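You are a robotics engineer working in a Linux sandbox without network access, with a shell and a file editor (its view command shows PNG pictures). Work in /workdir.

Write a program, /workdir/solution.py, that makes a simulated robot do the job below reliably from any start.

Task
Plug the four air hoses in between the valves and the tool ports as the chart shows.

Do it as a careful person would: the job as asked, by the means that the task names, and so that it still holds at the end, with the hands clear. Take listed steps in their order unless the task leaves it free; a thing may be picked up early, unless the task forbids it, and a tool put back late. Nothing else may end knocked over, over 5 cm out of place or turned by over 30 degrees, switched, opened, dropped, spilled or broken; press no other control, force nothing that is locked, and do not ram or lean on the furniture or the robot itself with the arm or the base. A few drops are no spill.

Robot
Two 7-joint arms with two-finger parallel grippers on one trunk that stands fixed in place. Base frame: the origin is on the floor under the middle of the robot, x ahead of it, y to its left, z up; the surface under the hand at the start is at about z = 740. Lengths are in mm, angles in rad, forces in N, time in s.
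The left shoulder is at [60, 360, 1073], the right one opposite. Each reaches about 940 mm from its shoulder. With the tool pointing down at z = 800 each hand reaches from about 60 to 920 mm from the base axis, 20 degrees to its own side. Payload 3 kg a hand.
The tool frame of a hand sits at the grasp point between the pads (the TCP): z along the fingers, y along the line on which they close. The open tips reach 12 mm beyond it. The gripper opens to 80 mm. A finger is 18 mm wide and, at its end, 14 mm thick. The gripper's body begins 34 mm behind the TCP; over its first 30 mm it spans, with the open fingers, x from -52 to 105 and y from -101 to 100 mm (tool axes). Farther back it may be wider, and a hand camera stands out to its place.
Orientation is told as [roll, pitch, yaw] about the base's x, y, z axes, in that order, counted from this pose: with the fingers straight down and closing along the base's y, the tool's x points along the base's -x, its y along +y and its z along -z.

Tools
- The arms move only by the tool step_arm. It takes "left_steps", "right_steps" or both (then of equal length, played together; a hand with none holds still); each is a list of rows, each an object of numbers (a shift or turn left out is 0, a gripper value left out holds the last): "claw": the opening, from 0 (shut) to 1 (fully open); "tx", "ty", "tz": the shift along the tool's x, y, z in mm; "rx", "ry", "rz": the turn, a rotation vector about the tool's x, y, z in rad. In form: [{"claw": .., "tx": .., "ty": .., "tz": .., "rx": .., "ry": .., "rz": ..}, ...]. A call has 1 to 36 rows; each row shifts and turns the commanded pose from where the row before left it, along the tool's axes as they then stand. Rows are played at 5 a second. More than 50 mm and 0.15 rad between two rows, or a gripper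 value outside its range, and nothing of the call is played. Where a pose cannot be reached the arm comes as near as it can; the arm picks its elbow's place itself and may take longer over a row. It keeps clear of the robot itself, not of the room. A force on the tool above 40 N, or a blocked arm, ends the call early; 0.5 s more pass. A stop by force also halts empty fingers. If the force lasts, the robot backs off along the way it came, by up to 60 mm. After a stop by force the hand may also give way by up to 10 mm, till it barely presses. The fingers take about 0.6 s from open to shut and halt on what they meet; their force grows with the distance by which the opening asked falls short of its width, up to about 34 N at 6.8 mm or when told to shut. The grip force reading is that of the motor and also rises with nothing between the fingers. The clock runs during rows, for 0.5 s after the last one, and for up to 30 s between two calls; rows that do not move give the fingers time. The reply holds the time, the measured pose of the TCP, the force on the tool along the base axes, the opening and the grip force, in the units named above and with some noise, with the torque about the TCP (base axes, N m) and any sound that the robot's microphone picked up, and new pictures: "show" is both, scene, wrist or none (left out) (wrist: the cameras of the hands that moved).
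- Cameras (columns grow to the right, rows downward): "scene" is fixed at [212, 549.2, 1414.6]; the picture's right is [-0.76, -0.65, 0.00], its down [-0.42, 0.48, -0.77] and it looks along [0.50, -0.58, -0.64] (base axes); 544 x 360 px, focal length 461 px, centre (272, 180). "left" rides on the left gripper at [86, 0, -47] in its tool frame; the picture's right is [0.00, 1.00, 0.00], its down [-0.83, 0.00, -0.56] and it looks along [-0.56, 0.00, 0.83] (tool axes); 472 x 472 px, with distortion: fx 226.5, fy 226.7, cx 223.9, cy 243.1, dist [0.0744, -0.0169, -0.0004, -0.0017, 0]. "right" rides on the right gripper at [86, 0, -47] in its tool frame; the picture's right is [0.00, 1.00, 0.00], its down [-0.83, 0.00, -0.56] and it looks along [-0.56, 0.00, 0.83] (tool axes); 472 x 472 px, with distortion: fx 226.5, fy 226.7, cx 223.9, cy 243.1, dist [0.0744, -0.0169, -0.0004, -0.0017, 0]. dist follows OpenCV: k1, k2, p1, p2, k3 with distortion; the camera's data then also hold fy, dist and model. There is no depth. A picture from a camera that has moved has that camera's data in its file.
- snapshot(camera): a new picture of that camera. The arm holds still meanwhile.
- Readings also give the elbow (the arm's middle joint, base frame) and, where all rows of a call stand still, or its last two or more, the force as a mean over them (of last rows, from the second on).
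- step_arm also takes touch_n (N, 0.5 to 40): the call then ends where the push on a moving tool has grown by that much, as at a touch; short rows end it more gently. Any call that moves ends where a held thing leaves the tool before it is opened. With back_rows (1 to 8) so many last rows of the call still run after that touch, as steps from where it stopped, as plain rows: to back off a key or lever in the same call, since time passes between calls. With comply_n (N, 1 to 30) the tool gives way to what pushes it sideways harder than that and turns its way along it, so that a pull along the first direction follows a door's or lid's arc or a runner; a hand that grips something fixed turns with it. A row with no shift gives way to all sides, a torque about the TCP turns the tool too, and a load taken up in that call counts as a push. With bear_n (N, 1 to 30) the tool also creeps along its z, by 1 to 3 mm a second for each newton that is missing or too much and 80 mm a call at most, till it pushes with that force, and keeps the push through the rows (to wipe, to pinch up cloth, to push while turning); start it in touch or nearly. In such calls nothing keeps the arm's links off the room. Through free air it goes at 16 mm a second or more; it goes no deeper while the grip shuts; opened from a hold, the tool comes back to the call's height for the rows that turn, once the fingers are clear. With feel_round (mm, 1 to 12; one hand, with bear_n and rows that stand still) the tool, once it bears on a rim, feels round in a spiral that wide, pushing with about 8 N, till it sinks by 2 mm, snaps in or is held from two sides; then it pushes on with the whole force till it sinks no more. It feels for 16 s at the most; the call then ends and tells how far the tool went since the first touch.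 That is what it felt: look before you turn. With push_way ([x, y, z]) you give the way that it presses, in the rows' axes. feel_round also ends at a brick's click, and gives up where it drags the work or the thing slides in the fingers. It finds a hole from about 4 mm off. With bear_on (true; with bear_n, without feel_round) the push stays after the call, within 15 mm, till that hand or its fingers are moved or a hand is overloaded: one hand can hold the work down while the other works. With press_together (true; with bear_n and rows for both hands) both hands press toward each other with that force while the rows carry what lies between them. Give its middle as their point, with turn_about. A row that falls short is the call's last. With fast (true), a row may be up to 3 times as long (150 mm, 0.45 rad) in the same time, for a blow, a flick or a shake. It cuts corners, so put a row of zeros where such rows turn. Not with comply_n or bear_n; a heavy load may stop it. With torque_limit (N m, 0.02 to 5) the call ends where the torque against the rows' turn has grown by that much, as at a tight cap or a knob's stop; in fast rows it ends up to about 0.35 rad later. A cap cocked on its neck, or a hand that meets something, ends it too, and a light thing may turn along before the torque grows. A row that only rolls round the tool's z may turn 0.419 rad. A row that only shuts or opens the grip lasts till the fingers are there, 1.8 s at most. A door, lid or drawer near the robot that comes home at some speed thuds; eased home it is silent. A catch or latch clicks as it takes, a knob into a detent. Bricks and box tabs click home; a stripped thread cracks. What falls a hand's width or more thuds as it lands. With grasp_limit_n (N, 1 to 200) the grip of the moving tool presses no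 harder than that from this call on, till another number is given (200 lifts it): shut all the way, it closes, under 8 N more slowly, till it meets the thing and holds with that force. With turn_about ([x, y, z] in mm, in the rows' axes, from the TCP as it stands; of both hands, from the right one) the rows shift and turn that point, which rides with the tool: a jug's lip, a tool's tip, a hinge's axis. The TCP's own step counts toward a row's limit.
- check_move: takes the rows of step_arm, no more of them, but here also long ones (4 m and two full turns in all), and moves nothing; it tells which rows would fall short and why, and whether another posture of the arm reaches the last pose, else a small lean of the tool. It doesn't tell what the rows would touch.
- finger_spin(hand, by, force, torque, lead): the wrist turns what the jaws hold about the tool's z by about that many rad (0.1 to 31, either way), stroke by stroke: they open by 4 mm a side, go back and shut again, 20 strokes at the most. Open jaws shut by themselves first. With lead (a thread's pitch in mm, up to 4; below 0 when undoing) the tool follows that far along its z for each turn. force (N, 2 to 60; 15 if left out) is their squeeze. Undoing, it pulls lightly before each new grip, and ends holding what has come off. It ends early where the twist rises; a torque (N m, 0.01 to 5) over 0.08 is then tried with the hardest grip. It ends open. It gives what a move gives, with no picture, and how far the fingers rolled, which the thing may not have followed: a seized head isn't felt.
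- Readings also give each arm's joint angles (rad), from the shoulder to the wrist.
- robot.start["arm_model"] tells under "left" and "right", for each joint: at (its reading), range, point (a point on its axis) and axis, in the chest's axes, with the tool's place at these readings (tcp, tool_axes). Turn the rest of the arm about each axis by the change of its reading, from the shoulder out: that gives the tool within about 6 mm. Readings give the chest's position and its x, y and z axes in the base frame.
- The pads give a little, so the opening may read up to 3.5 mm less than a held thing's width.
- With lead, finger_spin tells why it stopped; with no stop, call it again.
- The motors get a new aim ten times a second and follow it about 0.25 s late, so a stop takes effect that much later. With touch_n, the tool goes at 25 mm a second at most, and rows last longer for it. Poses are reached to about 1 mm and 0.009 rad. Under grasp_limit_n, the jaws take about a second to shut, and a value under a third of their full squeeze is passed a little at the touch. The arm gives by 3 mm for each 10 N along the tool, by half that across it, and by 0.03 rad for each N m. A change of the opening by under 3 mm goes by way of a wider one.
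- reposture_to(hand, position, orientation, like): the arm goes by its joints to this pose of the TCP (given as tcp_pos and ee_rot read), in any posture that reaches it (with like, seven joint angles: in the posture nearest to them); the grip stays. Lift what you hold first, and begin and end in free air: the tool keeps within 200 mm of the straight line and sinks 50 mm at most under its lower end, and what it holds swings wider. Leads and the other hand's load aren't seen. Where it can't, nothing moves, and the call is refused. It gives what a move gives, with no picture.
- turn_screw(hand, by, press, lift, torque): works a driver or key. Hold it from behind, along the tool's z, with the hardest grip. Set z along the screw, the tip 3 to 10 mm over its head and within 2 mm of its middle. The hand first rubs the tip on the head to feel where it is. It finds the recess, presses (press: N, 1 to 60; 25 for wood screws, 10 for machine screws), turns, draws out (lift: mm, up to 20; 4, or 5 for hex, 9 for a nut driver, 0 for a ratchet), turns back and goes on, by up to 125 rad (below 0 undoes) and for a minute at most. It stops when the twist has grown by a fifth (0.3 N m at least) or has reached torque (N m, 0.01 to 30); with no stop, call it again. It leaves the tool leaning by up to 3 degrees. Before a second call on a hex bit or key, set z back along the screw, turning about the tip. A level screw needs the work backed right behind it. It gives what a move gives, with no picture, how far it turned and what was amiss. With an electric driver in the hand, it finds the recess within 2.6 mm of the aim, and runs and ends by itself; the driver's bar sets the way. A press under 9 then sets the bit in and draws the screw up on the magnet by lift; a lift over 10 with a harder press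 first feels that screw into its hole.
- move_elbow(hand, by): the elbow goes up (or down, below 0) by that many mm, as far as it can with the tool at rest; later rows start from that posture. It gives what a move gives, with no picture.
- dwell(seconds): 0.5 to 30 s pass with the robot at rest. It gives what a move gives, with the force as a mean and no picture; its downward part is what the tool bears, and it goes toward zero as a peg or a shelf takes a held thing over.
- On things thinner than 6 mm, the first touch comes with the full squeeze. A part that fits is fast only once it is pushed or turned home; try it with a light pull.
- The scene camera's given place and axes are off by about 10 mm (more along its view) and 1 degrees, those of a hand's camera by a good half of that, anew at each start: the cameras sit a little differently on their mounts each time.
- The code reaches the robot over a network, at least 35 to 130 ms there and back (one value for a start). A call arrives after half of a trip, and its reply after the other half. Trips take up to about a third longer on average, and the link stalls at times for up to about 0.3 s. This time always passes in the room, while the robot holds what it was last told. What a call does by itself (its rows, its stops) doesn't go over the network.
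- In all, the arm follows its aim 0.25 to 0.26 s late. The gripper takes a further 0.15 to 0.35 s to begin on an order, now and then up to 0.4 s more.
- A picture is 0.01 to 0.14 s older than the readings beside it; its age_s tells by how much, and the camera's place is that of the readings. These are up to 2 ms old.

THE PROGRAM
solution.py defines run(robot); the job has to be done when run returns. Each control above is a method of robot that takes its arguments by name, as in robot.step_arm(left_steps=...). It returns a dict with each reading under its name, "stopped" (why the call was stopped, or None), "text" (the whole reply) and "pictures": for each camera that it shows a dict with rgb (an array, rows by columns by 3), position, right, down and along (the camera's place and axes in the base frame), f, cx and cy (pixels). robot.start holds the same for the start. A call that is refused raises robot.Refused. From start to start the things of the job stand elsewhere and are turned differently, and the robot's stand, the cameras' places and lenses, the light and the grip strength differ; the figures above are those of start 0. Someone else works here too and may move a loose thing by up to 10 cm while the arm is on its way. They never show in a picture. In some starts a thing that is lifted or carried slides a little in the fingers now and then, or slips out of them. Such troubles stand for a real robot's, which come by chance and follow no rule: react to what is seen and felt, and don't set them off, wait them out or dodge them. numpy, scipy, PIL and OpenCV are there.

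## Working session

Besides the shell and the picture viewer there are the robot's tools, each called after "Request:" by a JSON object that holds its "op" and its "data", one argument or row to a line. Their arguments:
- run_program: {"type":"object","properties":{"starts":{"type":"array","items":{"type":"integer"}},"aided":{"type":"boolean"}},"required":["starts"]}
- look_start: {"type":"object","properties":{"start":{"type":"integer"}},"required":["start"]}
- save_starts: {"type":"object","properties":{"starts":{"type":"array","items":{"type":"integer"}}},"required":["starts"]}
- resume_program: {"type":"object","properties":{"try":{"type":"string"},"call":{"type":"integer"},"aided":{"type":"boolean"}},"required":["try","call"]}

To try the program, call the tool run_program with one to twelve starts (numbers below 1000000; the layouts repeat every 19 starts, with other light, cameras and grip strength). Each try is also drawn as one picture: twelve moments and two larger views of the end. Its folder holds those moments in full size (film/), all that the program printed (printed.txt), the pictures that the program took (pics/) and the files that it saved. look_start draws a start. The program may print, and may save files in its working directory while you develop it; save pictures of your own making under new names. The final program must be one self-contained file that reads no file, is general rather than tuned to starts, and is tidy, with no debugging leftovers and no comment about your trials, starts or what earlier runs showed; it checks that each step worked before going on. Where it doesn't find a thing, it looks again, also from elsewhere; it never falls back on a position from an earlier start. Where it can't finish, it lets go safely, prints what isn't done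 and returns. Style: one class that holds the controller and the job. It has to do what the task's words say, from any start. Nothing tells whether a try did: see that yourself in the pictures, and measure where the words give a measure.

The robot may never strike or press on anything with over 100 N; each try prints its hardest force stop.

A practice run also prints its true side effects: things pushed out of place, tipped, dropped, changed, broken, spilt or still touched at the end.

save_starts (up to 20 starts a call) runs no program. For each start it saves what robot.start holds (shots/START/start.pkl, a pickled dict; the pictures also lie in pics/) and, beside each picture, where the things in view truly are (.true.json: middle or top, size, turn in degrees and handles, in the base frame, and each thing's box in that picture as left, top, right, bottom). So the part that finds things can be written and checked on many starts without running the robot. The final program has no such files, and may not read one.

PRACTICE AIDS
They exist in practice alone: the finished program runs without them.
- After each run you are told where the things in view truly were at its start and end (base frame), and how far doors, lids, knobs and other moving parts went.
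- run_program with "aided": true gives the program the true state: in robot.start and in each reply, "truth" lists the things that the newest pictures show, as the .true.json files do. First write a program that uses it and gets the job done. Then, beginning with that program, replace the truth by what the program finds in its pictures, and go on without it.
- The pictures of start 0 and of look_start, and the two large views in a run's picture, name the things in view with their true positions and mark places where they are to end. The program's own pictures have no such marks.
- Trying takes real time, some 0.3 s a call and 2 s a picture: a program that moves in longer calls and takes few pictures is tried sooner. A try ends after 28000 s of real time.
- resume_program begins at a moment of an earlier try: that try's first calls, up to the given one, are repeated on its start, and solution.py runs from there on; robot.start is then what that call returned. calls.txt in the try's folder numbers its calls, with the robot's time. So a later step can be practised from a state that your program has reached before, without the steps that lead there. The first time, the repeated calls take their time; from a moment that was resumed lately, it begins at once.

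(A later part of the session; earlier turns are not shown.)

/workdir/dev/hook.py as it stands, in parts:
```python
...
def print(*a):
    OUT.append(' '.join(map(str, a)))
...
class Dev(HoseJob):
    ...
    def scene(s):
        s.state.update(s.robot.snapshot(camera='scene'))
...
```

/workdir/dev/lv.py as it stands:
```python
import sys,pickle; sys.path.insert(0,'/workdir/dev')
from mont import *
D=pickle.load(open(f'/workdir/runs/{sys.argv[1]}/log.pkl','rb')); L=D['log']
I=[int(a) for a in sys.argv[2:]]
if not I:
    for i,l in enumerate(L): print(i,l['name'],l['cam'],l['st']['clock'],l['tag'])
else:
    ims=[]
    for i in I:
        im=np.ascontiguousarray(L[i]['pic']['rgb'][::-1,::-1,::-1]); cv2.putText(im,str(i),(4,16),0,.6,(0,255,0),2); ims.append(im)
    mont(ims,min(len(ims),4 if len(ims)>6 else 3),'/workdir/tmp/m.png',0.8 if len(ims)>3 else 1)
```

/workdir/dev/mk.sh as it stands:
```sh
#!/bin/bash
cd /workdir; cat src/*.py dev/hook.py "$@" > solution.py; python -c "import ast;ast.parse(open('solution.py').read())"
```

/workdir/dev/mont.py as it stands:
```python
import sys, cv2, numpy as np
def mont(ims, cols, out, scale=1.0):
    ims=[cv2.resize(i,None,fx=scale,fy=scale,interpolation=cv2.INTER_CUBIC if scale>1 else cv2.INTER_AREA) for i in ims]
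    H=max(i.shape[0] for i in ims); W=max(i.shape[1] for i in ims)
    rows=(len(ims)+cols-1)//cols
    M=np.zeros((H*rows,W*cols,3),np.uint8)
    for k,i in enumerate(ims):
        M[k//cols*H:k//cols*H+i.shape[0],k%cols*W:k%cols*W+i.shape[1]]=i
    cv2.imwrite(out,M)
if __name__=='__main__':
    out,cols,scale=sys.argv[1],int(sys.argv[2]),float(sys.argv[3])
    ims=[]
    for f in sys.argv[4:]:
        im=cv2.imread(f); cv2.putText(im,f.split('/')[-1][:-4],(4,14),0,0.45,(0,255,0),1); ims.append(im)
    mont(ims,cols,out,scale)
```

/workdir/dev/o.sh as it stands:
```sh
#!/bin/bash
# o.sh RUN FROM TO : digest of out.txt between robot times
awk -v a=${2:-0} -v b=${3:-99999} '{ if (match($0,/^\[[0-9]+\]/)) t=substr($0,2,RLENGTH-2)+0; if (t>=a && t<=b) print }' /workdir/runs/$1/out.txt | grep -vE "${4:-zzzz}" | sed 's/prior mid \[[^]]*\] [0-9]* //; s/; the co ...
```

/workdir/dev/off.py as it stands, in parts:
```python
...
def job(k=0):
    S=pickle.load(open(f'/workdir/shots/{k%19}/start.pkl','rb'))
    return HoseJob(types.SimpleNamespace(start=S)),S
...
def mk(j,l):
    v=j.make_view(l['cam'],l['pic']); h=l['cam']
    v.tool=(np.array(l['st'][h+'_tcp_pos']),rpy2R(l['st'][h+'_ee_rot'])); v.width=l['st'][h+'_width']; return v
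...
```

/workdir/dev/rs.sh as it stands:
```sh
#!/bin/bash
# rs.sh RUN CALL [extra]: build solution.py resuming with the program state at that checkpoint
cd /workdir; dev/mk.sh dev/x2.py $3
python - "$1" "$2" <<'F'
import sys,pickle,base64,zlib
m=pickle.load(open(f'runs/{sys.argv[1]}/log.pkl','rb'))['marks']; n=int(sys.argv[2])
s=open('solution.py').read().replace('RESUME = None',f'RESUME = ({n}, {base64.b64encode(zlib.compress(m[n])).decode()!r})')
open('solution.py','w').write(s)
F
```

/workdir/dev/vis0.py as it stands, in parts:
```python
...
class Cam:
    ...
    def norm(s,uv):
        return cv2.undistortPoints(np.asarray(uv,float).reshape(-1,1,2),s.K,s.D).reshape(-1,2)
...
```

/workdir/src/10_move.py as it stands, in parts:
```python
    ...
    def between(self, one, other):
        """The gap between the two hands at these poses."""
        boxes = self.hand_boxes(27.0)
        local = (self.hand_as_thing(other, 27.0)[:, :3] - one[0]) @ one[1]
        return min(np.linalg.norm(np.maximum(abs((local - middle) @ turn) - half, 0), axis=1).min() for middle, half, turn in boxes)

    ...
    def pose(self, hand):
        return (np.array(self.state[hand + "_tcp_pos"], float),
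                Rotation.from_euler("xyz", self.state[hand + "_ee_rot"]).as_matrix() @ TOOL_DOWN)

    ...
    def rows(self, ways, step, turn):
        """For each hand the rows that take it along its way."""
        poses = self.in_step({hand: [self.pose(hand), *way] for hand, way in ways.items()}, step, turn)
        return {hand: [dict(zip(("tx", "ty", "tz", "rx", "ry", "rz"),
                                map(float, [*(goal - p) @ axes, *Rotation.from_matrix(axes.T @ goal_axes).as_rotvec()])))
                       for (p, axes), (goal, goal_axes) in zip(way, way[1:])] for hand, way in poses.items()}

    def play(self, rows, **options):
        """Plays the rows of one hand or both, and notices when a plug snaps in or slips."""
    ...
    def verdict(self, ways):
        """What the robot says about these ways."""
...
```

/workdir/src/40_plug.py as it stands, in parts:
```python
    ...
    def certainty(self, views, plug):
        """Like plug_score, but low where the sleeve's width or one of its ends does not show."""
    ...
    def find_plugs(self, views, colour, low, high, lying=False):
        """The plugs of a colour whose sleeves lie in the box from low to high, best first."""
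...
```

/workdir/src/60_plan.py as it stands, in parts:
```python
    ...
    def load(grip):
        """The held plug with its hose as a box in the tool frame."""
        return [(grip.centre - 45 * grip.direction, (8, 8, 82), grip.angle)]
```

Request:
{"op": "run_program", "data": {
  "starts": [5,3],
  "aided": true
}}

```text
start 5: the program ran to its end; ended at 385 s after 377 calls; force stops 0; side effects: ah blue a is still touched; picture: runs/031_start5/film.png
truly, at the start (base frame, mm): blue air hose middle [728.0, -342.0, 744.0]; blue hose plug middle [600.0, -331.0, 748.0], turned -63.0 degrees; blue hose plug middle [626.0, -381.0, 748.0], turned -63.0 degrees; red air hose middle [856.0, 361.0, 744.0]; red hose plug middle [734.0, 341.0, 748.0], turned -67.0 degrees; red hose plug middle [755.0, 289.0, 748.0], turned -67.0 degrees; yellow air hose middle [713.0, 179.0, 744.0]; yellow hose plug middle [599.0, 228.0, 748.0], turned -100.0 degrees; yellow hose plug middle [589.0, 173.0, 748.0], turned -100.0 degrees; black air hose middle [833.0, -297.0, 744.0]; black hose plug middle [718.0, -251.0, 748.0], turned -99.0 degrees; black hose plug middle [709.0, -306.0, 748.0], turned -99.0 degrees
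truly, at the end (base frame, mm): blue air hose middle [755.0, -343.0, 1116.0]; blue hose plug middle [660.0, -303.0, 1113.0], turned -25.0 degrees; blue hose plug middle [737.0, -337.0, 963.0], turned -25.0 degrees; red air hose middle [856.0, 361.0, 744.0]; red hose plug middle [734.0, 341.0, 748.0], turned -67.0 degrees; red hose plug middle [755.0, 289.0, 748.0], turned -67.0 degrees; yellow air hose middle [713.0, 179.0, 744.0]; yellow hose plug middle [599.0, 228.0, 748.0], turned -100.0 degrees; yellow hose plug middle [589.0, 173.0, 748.0], turned -100.0 degrees; black air hose middle [833.0, -297.0, 744.0]; black hose plug middle [718.0, -251.0, 748.0], turned -99.0 degrees; black hose plug middle [710.0, -303.0, 748.0], turned -100.0 degrees
seated 0 ['the hand touched something on its way to the blue plug', 'the hand touched something on its way to the blue plug', 'the hand touched something on its way to the blue plug', 'the hand touched something on its way to the blue plug', 'the hand touched something on its way to the blue plug', 'the hand touched something on its way to the blue plug', 'the hand touched something on its way to the blue plug', 'the hand touched something on its way to the blue plug', "'too many')\n                        ^^^^^^^^^^^^^^^^^^^^^^^^^^^^^^\nRuntimeError: too many\n", 'real 341 calls 166 checks 53 views 69']

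start 3: the program ran to its end; ended at 934 s after 723 calls; force stops 0; side effects: ah blue hose is still touched; picture: runs/031_start3/film.png
truly, at the start (base frame, mm): blue air hose middle [738.0, -401.0, 749.0]; blue hose plug middle [621.0, -421.0, 749.0], turned 92.0 degrees; blue hose plug middle [630.0, -450.0, 750.0], turned 123.0 degrees; red air hose middle [847.0, 216.0, 744.0]; red hose plug middle [764.0, 308.0, 748.0], turned -125.0 degrees; red hose plug middle [732.0, 262.0, 748.0], turned -125.0 degrees; yellow air hose middle [739.0, 247.0, 751.0]; yellow hose plug middle [621.0, 266.0, 748.0], turned -91.0 degrees; yellow hose plug middle [620.0, 209.0, 748.0], turned -91.0 degrees; black air hose middle [773.0, -340.0, 746.0]; black hose plug middle [695.0, -244.0, 748.0], turned -128.0 degrees; black hose plug middle [664.0, -282.0, 749.0], turned -131.0 degrees
truly, at the end (base frame, mm): blue air hose middle [820.0, -231.0, 1219.0]; blue hose plug middle [798.0, -317.0, 1140.0], turned 141.0 degrees; blue hose plug middle [828.0, -317.0, 1137.0], turned 180.0 degrees; red air hose middle [847.0, 216.0, 744.0]; red hose plug middle [764.0, 308.0, 748.0], turned -125.0 degrees; red hose plug middle [732.0, 262.0, 748.0], turned -125.0 degrees; yellow air hose middle [739.0, 247.0, 751.0]; yellow hose plug middle [621.0, 266.0, 748.0], turned -91.0 degrees; yellow hose plug middle [620.0, 209.0, 748.0], turned -91.0 degrees; black air hose middle [728.0, -145.0, 905.0]; black hose plug middle [764.0, -88.0, 797.0], turned -126.0 degrees; black hose plug middle [652.0, -140.0, 798.0], turned -93.0 degrees
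seated 2 ['the other end of the blue hose could not be taken', 'the other end of the blue hose could not be taken', 'the other end of the blue hose could not be taken', 'the other end of the blue hose could not be taken', 'the other end of the blue hose could not be taken', 'the other end of the blue hose could not be taken', 'the other end of the blue hose could not be taken', 'the other end of the blue hose could not be taken', "'too many')\n                        ^^^^^^^^^^^^^^^^^^^^^^^^^^^^^^\nRuntimeError: too many\n", 'real 1036 calls 301 checks 129 views 123']
```

```bash
cd /workdir; dev/o.sh 031_start5 85 240 "unreachable [a-z]|File|\^|~" | cut -c1-200; echo; dev/o.sh 031_start3 85 480 "unreachable [a-z]|File|\^|~"
```

```text
[89] scan right -320 True [13, 14] {'blu>bla': 6, 'bla>blu': 0} blue 610,-326,748/208/0.70 636,-375,748/208/0.69 black 730,-253,746/169/0.64 721,-308,747/169/0.60
[89] take right blue [ 640. -374. 754.] az 209 tilt 1 w 36 angle 90 behind 0 cost 2.8
[106] == blue held ['right'] seated 0 call 104
[136] hanging [ 714. -396. 1141.] waited 5 #[17, 18, 19] [ 717. -314. 984.] dir 293 31 0.74 [([717, -313, 984], 31)]
[169] hanging [ 663. -394. 1116.] waited 9 #[22, 23, 24] [ 664. -312. 960.] dir 294 30 0.7 [([664, -311, 959], 31)]
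[169] take left blue [ 655. -302. 972.] az 167 tilt 72 w 36 angle 48 behind 0 cost 0
[184] == blue held ['right', 'left'] seated 0 call 157
[192] handed over {'left': array([ 655., -302., 1131.]), 'right': array([ 671., -513., 1108.])}
[192] == blue held ['left'] seated 0 call 163
[209] hanging [ 655. -302. 1130.] waited 9 #[28, 29, 30] [ 736. -338. 963.] dir 138 1 0.81 [([737, -337, 963], 1)]
[209] take right blue [ 734. -344. 980.] az 250 tilt 48 w 36 angle 48 behind 0 cost 0.2
Trying again: the hand touched something on its way to the blue plug
[216] RECOVER {'left': 15.2, 'right': 35.9}
[219] == blue held ['left'] seated 0 call 191
[235] hanging [ 655. -302. 1130.] waited 9 #[34, 35, 36] [ 736. -338. 963.] dir 111 1 0.82 [([737, -337, 963], 1)]
[235] take right blue [ 734. -344. 980.] az 250 tilt 49 w 36 angle 48 behind 0 cost 0.2
Trying again: the hand touched something on its way to the blue plug

[86] scan right -320 True [13, 14] {'blu>bla': 2, 'bla>blu': 8} blue 632,-420,750/184/0.64 640,-443,749/215/0.62 black 672,-289,747/139/0.70 703,-251,748/140/0.67
[86] take right black [ 675. -292. 753.] az 140 tilt 2 w 36 angle 90 behind 0 cost 3.2
[102] == black held ['right'] seated 0 call 105
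[140] hanging [ 713. -395. 1141.] waited 13 #[19, 20, 21] [ 665. -281. 875.] dir 225 20 0.63 [([666, -282, 875], 19)]
[140] take left black [ 666. -272. 891.] az 130 tilt 55 w 36 angle 48 behind 0 cost 0
[155] == black held ['right', 'left'] seated 0 call 140
[163] handed over {'left': array([ 667., -274., 1132.]), 'right': array([ 724., -474., 1109.])}
[163] == black held ['left'] seated 0 call 145
[189] hanging NOT FOUND [ 667. -274. 1132.] 23 30 [([671, -278, 1114], -107, 2), ([664, -362, 940], -96, 26)]
[220] hanging [ 664. -271. 1104.] waited 5 #[31, 32, 33, 34] [ 659. -357. 907.] dir 26 26 0.48 [([659, -357, 907], 26)]
[220] take right black [ 649. -366. 920.] az 250 tilt 71 w 36 angle 48 behind 0 cost 0
[232] == black held ['left', 'right'] seated 0 call 206
[242] carried left [('port', 2), ('valve', 3)] [110, 250] out 50 gap 81 cost 1.9
[242] plug_in left ('port', 2) 110
[243] held #36 w=15.1 slid 0 err along 0.5 across 0.1 tilt 1
[254] left {'bear_n': 5, 'feel_round': 5} [760.7 -79.1 819.4] F [1.1, -0.7, 0.8] sank
[256] left {'bear_n': 27} [761.4 -79.7 813.3] F [-4.2, -0.2, 25] snap 
[258] left {'bear_n': 4} [761.4 -79.9 813.5] F [4.1, -2.2, -6.1] 
[265] SEATED ('port', 2) True [797]
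[265] == black held ['right'] seated 1 call 221
[279] plug_in right ('valve', 3) 250
[280] held #37 w=14.7 slid -1 err along 0.5 across 0.5 tilt 1
[300] right {'bear_n': 5, 'feel_round': 5} [ 650.1 -142.8 819.7] F [1.5, 0, 3.7] 
[302] right {'bear_n': 27} [ 649.9 -143.5 813.7] F [-3.5, -2.6, 27.7] snap 
[304] right {'bear_n': 4} [ 650. -143.4 814. ] F [3.1, -0.9, -2.1] 
[305] right {'touch_n': 10} [ 649.7 -143.7 814.4] F [3.1, 0.2, -1.9] touch
[306] held #38 w=14.7 slid 0 err along -0.1 across -0.2 tilt 4
[307] right {'touch_n': 4} [ 649.9 -143.6 814.5] F [3, -0.5, 0] touch
[312] right {'bear_n': 5, 'feel_round': 5} [ 650. -144.1 814.5] F [0.3, -0.7, -0.3] sank
[314] right {'bear_n': 27} [ 649.7 -144.7 813.4] F [-6, -1, 28.1] 
[316] right {'bear_n': 24, 'turn_about': [14.463809541982547, -0.051282234973266866, 23.229272110370573]} [ 649.2 -146.8 812.4] F [-4.4, -2.2, 22.1] 
[317] right {'bear_n': 24, 'turn_about': [14.010460004325406, 0.14522325318894028, 22.93036084999191]} [ 649.9 -144.5 813.2] F [-5.5, -1.1, 23.8] 
[319] right {'bear_n': 24, 'turn_about': [14.51715551952351, 0.09371708713114715, 22.907269958562342]} [ 650.6 -143.1 813.5] F [-8.1, -4.5, 22.5] 
[321] right {'bear_n': 24, 'turn_about': [13.861040672632983, 0.21689935207926336, 23.386422475707107]} [ 649.8 -145.8 812.6] F [-6.7, -4.2, 21.2] 
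[322] right {'bear_n': 24, 'turn_about': [13.064554090853072, 0.318556733307993, 23.37940667042341]} [ 651.5 -146.2 812.9] F [-7.9, -4.6, 24] 
[324] right {'bear_n': 24, 'turn_about': [13.30601183272465, 0.7380794022440553, 23.590898678001288]} [ 650. -145.8 812.9] F [-7.4, -4.2, 21.5] 
[326] right {'bear_n': 24, 'turn_about': [13.268780344060705, 0.45139434663353073, 23.5822681752672]} [ 648.3 -145.3 812.7] F [-6.4, -3.6, 23.1] 
[328] right {'bear_n': 24, 'turn_about': [13.135419877384734, 0.07882905199206178, 23.509425655015352]} [ 649.9 -145.7 812.6] F [-6.7, -3.2, 24.4] 
[330] right {'bear_n': 4} [ 650.2 -145.5 814.1] F [-1.1, -2.9, -5.1] 
[332] held #39 w=14.7 slid -0.5 err along -1.1 across -1 tilt 2
[338] SEATED ('valve', 3) False [798]
[338] == black held [] seated 2 call 258
[346] scan right -320 True [40, 41] {} blue 696,-393,750/260/0.55 677,-386,750/228/0.55
[346] take right blue [ 703. -351. 756.] az 261 tilt 0 w 26 angle 90 behind 40 cost 6.5
[359] == blue held ['right'] seated 2 call 279
[393] hanging NOT FOUND [ 713. -394. 1140.] 43 48 [([692, -430, 1097], 140, 49), ([723, -431, 1095], -180, 47)]
[428] hanging NOT FOUND [ 728. -369. 1164.] 48 53 [([708, -406, 1122], 140, 50), ([739, -406, 1119], 180, 47)]
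Trying again: the other end of the blue hose could not be taken
[442] RECOVER {'left': 27, 'right': 5.7}
[442] == blue held ['right'] seated 2 call 337
[464] hanging NOT FOUND [ 746. -342. 1184.] 53 58 [([727, -378, 1141], 140, 50), ([758, -379, 1138], 180, 47)]
```

```bash
cd /workdir; grep -A3 "take right blue" runs/031_start5/out.txt | sed -n 5,9p | cut -c1-250; python dev/lv.py 031_start3 26 27 28 29; mv tmp/m.png tmp/m1.png; python dev/lv.py 031_start5 28 29 30 31;  python -c "
import cv2,numpy as np
a,b=cv2.imread('tmp/m1.png'),cv2.imread('tmp/m.png'); cv2.imwrite('tmp/m.png',cv2.resize(np.hstack([a,b]),None,fx=.7,fy=.7,interpolation=cv2.INTER_AREA))"; ls runs/031_start5/pics | tail -50 | grep scene | head -3
```

```text
--
[209] take right blue [ 734. -344.  980.] az 250 tilt 48 w 36.0 angle 48.0 behind 0.0 cost 0.2
Trying again: the hand touched something on its way to the blue plug
[216] RECOVER {'left': 15.2, 'right': 35.9}
[219] == blue held ['left'] seated 0 call 191
329_scene.json
329_scene.png
356_scene.json
```

View /workdir/tmp/m.png

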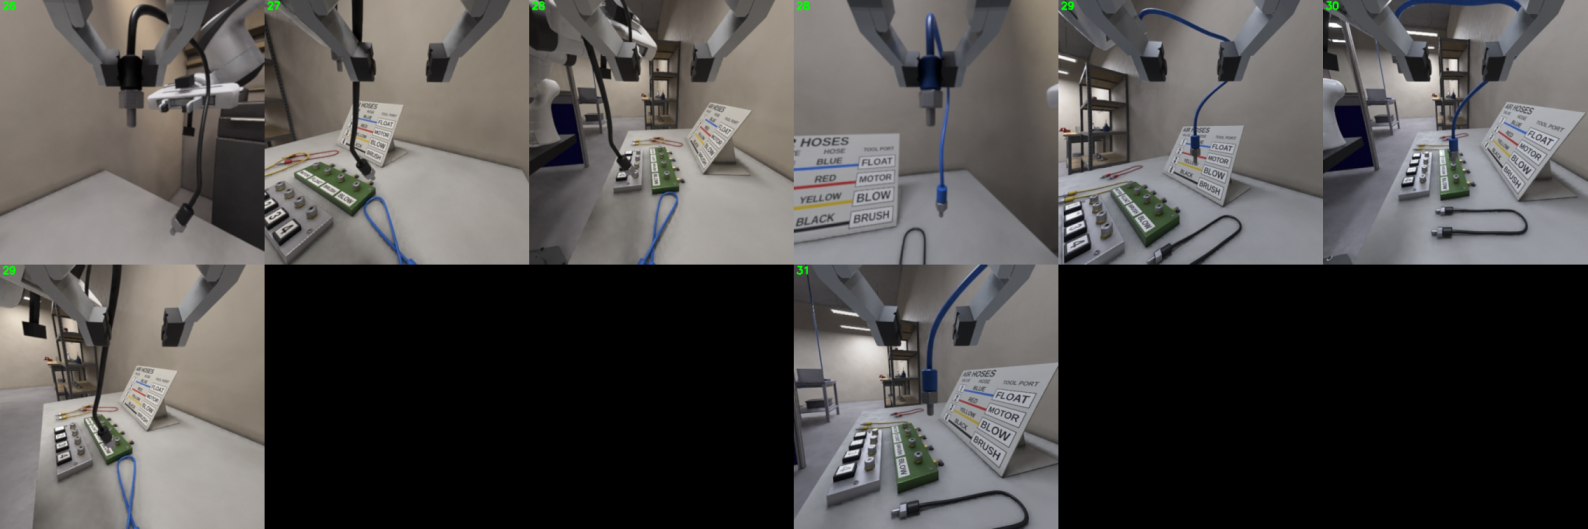

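```bash
cd /workdir; sed -n 178,192p runs/031_start5/calls.txt; python - <<'F'
import pickle,numpy as np
D=pickle.load(open('runs/031_start5/log.pkl','rb'))
for i in (30,31,32):
    st=D['log'][i]['st']; print(i,st['clock'],st['right_tcp_pos'],st['right_ee_rot'],st['right_joint angles'],st['right_elbow'])
S=pickle.load(open('shots/0/start.pkl','rb')); print(np.round(S['arm_model']['right']['range'],2).tolist())
F
grep -B12 -m1 "Trying again" runs/031_start5/out.txt | cut -c1-260
```

```text
178 205.9 s check_move
179 208.1 s step_arm
180 209.1 s step_arm
181 209.2 s snapshot
182 210.5 s check_move
183 210.6 s check_move
184 210.8 s check_move
185 212.6 s step_arm
186 213.5 s step_arm
187 213.6 s snapshot
188 215.7 s step_arm
189 216.5 s step_arm
190 216.6 s snapshot
191 219.4 s step_arm
192 220.4 s step_arm
30 209.1 [727.0, -450.5, 1080.9] [0.0, -0.698, 1.394] [-0.195, 0.442, -0.152, 1.51, 0.766, 1.398, -1.948] [260.3, -412.1, 1323.0]
31 213.5 [720.9, -379.5, 1012.7] [0.013, -0.836, 1.213] [-0.101, 0.384, -0.124, 1.81, 1.026, 1.11, -1.998] [252.1, -389.8, 1337.0]
32 220.4 [716.0, -396.4, 1030.5] [0.024, -0.841, 1.204] [-0.129, 0.363, -0.131, 1.796, 1.004, 1.161, -1.981] [246.6, -393.0, 1338.9]
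[[-2.86, 2.86], [-1.73, 1.73], [-2.86, 2.86], [0.1, 3.04], [-2.86, 2.86], [-0.58, 3.12], [-3.65, 2.08]]
[75] == None held [] seated 0 call 77
[89] scan right -320 True [13, 14] {'blu>bla': 6, 'bla>blu': 0} blue 610,-326,748/208/0.70 636,-375,748/208/0.69 black 730,-253,746/169/0.64 721,-308,747/169/0.60
[89] take right blue [ 640. -374.  754.] az 209 tilt 1 w 36.0 angle 90 behind 0 cost 2.8
[106] == blue held ['right'] seated 0 call 104
[136] hanging [ 714. -396. 1141.] waited 5 #[17, 18, 19] [ 717. -314.  984.] dir 293 31 0.74 [([717.0, -313.0, 984.0], 31)]
[169] hanging [ 663. -394. 1116.] waited 9 #[22, 23, 24] [ 664. -312.  960.] dir 294 30 0.7 [([664.0, -311.0, 959.0], 31)]
[169] take left blue [ 655. -302.  972.] az 167 tilt 72 w 36.0 angle 48.0 behind 0.0 cost 0.0
[184] == blue held ['right', 'left'] seated 0 call 157
[192] handed over {'left': array([ 655., -302., 1131.]), 'right': array([ 671., -513., 1108.])}
[192] == blue held ['left'] seated 0 call 163
[209] hanging [ 655. -302. 1130.] waited 9 #[28, 29, 30] [ 736. -338.  963.] dir 138 1 0.81 [([737.0, -337.0, 963.0], 1)]
[209] take right blue [ 734. -344.  980.] az 250 tilt 48 w 36.0 angle 48.0 behind 0.0 cost 0.2
Trying again: the hand touched something on its way to the blue plug
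```

```bash
cd /workdir; cat > dev/x4.py <<'F'

def run(robot):
    s = Dev(robot); h = 'right'; p, R = s.pose(h); builtins.print(p, s.pose('left')[0])
    way = {h: [(p + 50 * R[:, 2], R)]}
    builtins.print(s.verdict(way)[:300])
    r = s.play(s.rows(way, 10, 0.05), touch_n=6); builtins.print(r['text'][:500], s.pose(h)[0], s.between(s.pose('left'), s.pose(h)))
    s.scene()
F
dev/rs.sh 031_start5 163 dev/x4.py
```

```text
(no output)
```

Request:
{"op": "resume_program", "data": {
  "try": "runs/031_start5",
  "call": 187,
  "aided": true
}}

```text
start 5: the program ran to its end; ended at 216 s after 3 calls; force stops 0; side effects: ah blue a is still touched; picture: runs/032_start5/film.png
truly, at the start (base frame, mm): blue air hose middle [728.0, -342.0, 744.0]; blue hose plug middle [600.0, -331.0, 748.0], turned -63.0 degrees; blue hose plug middle [626.0, -381.0, 748.0], turned -63.0 degrees; red air hose middle [856.0, 361.0, 744.0]; red hose plug middle [734.0, 341.0, 748.0], turned -67.0 degrees; red hose plug middle [755.0, 289.0, 748.0], turned -67.0 degrees; yellow air hose middle [713.0, 179.0, 744.0]; yellow hose plug middle [599.0, 228.0, 748.0], turned -100.0 degrees; yellow hose plug middle [589.0, 173.0, 748.0], turned -100.0 degrees; black air hose middle [833.0, -297.0, 744.0]; black hose plug middle [718.0, -251.0, 748.0], turned -99.0 degrees; black hose plug middle [709.0, -306.0, 748.0], turned -99.0 degrees
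truly, at the end (base frame, mm): blue air hose middle [755.0, -342.0, 1116.0]; blue hose plug middle [660.0, -303.0, 1113.0], turned -26.0 degrees; blue hose plug middle [737.0, -337.0, 963.0], turned -25.0 degrees; red air hose middle [856.0, 361.0, 744.0]; red hose plug middle [734.0, 341.0, 748.0], turned -67.0 degrees; red hose plug middle [755.0, 289.0, 748.0], turned -67.0 degrees; yellow air hose middle [713.0, 179.0, 744.0]; yellow hose plug middle [599.0, 228.0, 748.0], turned -100.0 degrees; yellow hose plug middle [589.0, 173.0, 748.0], turned -100.0 degrees; black air hose middle [833.0, -297.0, 744.0]; black hose plug middle [718.0, -251.0, 748.0], turned -99.0 degrees; black hose plug middle [710.0, -303.0, 748.0], turned -100.0 degrees
[ 721.  -379.6 1012.9] [ 654.9 -302.1 1130.3]
right hand would fall short: row 2 (row 2: the arm would meet the other arm; short by 20.0 mm and 0.0 rad; no clear posture reaches the last pose from here; it does with the tool turned by [-0.122, 0.175, 0.14] rad about the base axes)
clock: 215.7
left_tcp_pos: [654.9, -302.1, 1130.4]
left_ee_rot: [-0.002, -0.837, -0.227]
left_contact_force: [0.5, 0.3, -0.1]
left_moment: [0.02, 0.04, 0.03]
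left_width: 15.4
left_finger_force: 21.0
left_joint angles: [1.265, 1.115, -0.942, 0.726, 0.34, 0.827, 0.661]
left_elbow: [212.8, 88.4, 1167.9]
right_tcp_pos: [728.5, -358.1, 994.3]
right_ee_rot: [0.012, -0.836, 1.213]
right_contact_force: [0.0, -0.1, 0.2]
right_moment: [0.01, 0.03, 0.0]
right_width: 36.0
right_finger_force: 0.0
right_joint [ 728.5 -358.1  994.3] 51.55833898006703
```

```bash
cd /workdir; cat > tmp/t10.py <<'F'
import sys; sys.path.insert(0,'/workdir/dev')
from off import *
for r in sys.argv[1:]:
    D=pickle.load(open(f'/workdir/runs/{r}/log.pkl','rb')); j,S=job(); j.mount=D['mount']; j.blocks=D['blocks']; j.table=D['table']; L=D['log']
    for i,l in enumerate(L[:-2]):
        if ('settle' in l['name'] or l['name'].startswith('hanging_end')) and L[i+1]['name'].startswith('look/hanging') and L[i+2]['name'].startswith('look/hanging'):
            V=[mk(j,x) for x in L[i:i+3]]; p=V[0].tool[0]
            T=[t for t in L[i+2]['st']['truth'] if t['name'].endswith('plug') and t['centre'][2]>830 and np.linalg.norm(np.array(t['centre'])-p)>60]
            if not T or not T[0]['name'].startswith('black'): continue
            c=np.array(T[0]['centre']); P=j.find_plugs(V,'black',c-[140,140,130],c+[140,140,170])
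            print(r,i,c,[(round(float(q.score),2),round(float(np.linalg.norm(q.centre+13.5*q.direction-c))),round(float(q.direction[2]),1)) for q in P[:4]],[round(float(j.certainty([v],P[0])),2) for v in V] if P else '')
F
python tmp/t10.py 026_start0 027_start1 027_start2 027_start3 027_start4 031_start3 030_start3
```

```text
026_start0 26 [ 663. -306.  955.] [(0.58, 5, -0.9), (0.33, 162, -1.0), (0.31, 201, 0.5), (0.28, 178, 0.1)] [0.51, 0.82, 0.19]
027_start1 36 [ 650. -293.  957.] [(0.34, 20, -1.0), (0.22, 178, 0.1), (0.21, 144, 0.5), (0.19, 188, -0.3)] [0.09, 0.24, 0.43]
027_start1 39 [ 670. -305.  949.] [(0.54, 7, -0.9), (0.25, 141, -0.4), (0.2, 133, -0.1), (0.2, 168, -1.0)] [0.67, 0.85, 0.03]
027_start1 43 [ 664. -304.  941.] [(0.52, 6, -0.9), (0.26, 137, -0.5), (0.21, 161, 0.6), (0.18, 133, 0.6)] [0.61, 0.85, 0.05]
027_start2 35 [ 667. -303.  950.] [(0.55, 6, -0.9), (0.19, 173, -0.6), (0.19, 138, -0.5), (0.17, 204, -0.2)] [0.08, 0.84, 0.67]
027_start2 39 [ 659. -305.  940.] [(0.54, 4, -0.9), (0.2, 151, 0.6), (0.19, 192, -0.3)] [0.67, 0.7, 0.08]
027_start3 155 [ 665. -302.  953.] [(0.5, 1, -1.0), (0.32, 149, -0.5), (0.22, 170, 0.5), (0.19, 143, -0.7)] [0.13, 0.62, 0.62]
027_start4 57 [ 661. -302.  943.] [(0.53, 4, -0.9), (0.33, 137, -0.5), (0.24, 118, 0.2), (0.24, 154, 0.5)] [0.69, 0.67, 0.1]
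031_start3 19 [ 666. -282.  875.] [(0.63, 1, -0.9), (0.21, 15, -0.9), (0.14, 142, 0.3), (0.14, 156, -0.5)] [0.62, 0.6, 0.63]
031_start3 26 [ 664. -363.  942.] [(0.37, 13, -0.9), (0.32, 140, -0.4), (0.29, 184, -0.8), (0.27, 130, -0.4)] [0.79, 0.0, 0.27]
031_start3 31 [ 659. -357.  907.] [(0.43, 0, -0.9), (0.36, 210, -0.7), (0.28, 101, -0.1), (0.21, 118, 0.0)] [0.0, 0.58, 0.69]
030_start3 18 [ 661. -294.  883.] [(0.55, 1, -0.9), (0.28, 123, -0.9), (0.21, 136, -0.7), (0.19, 16, -0.9)] [0.52, 0.6, 0.53]
```

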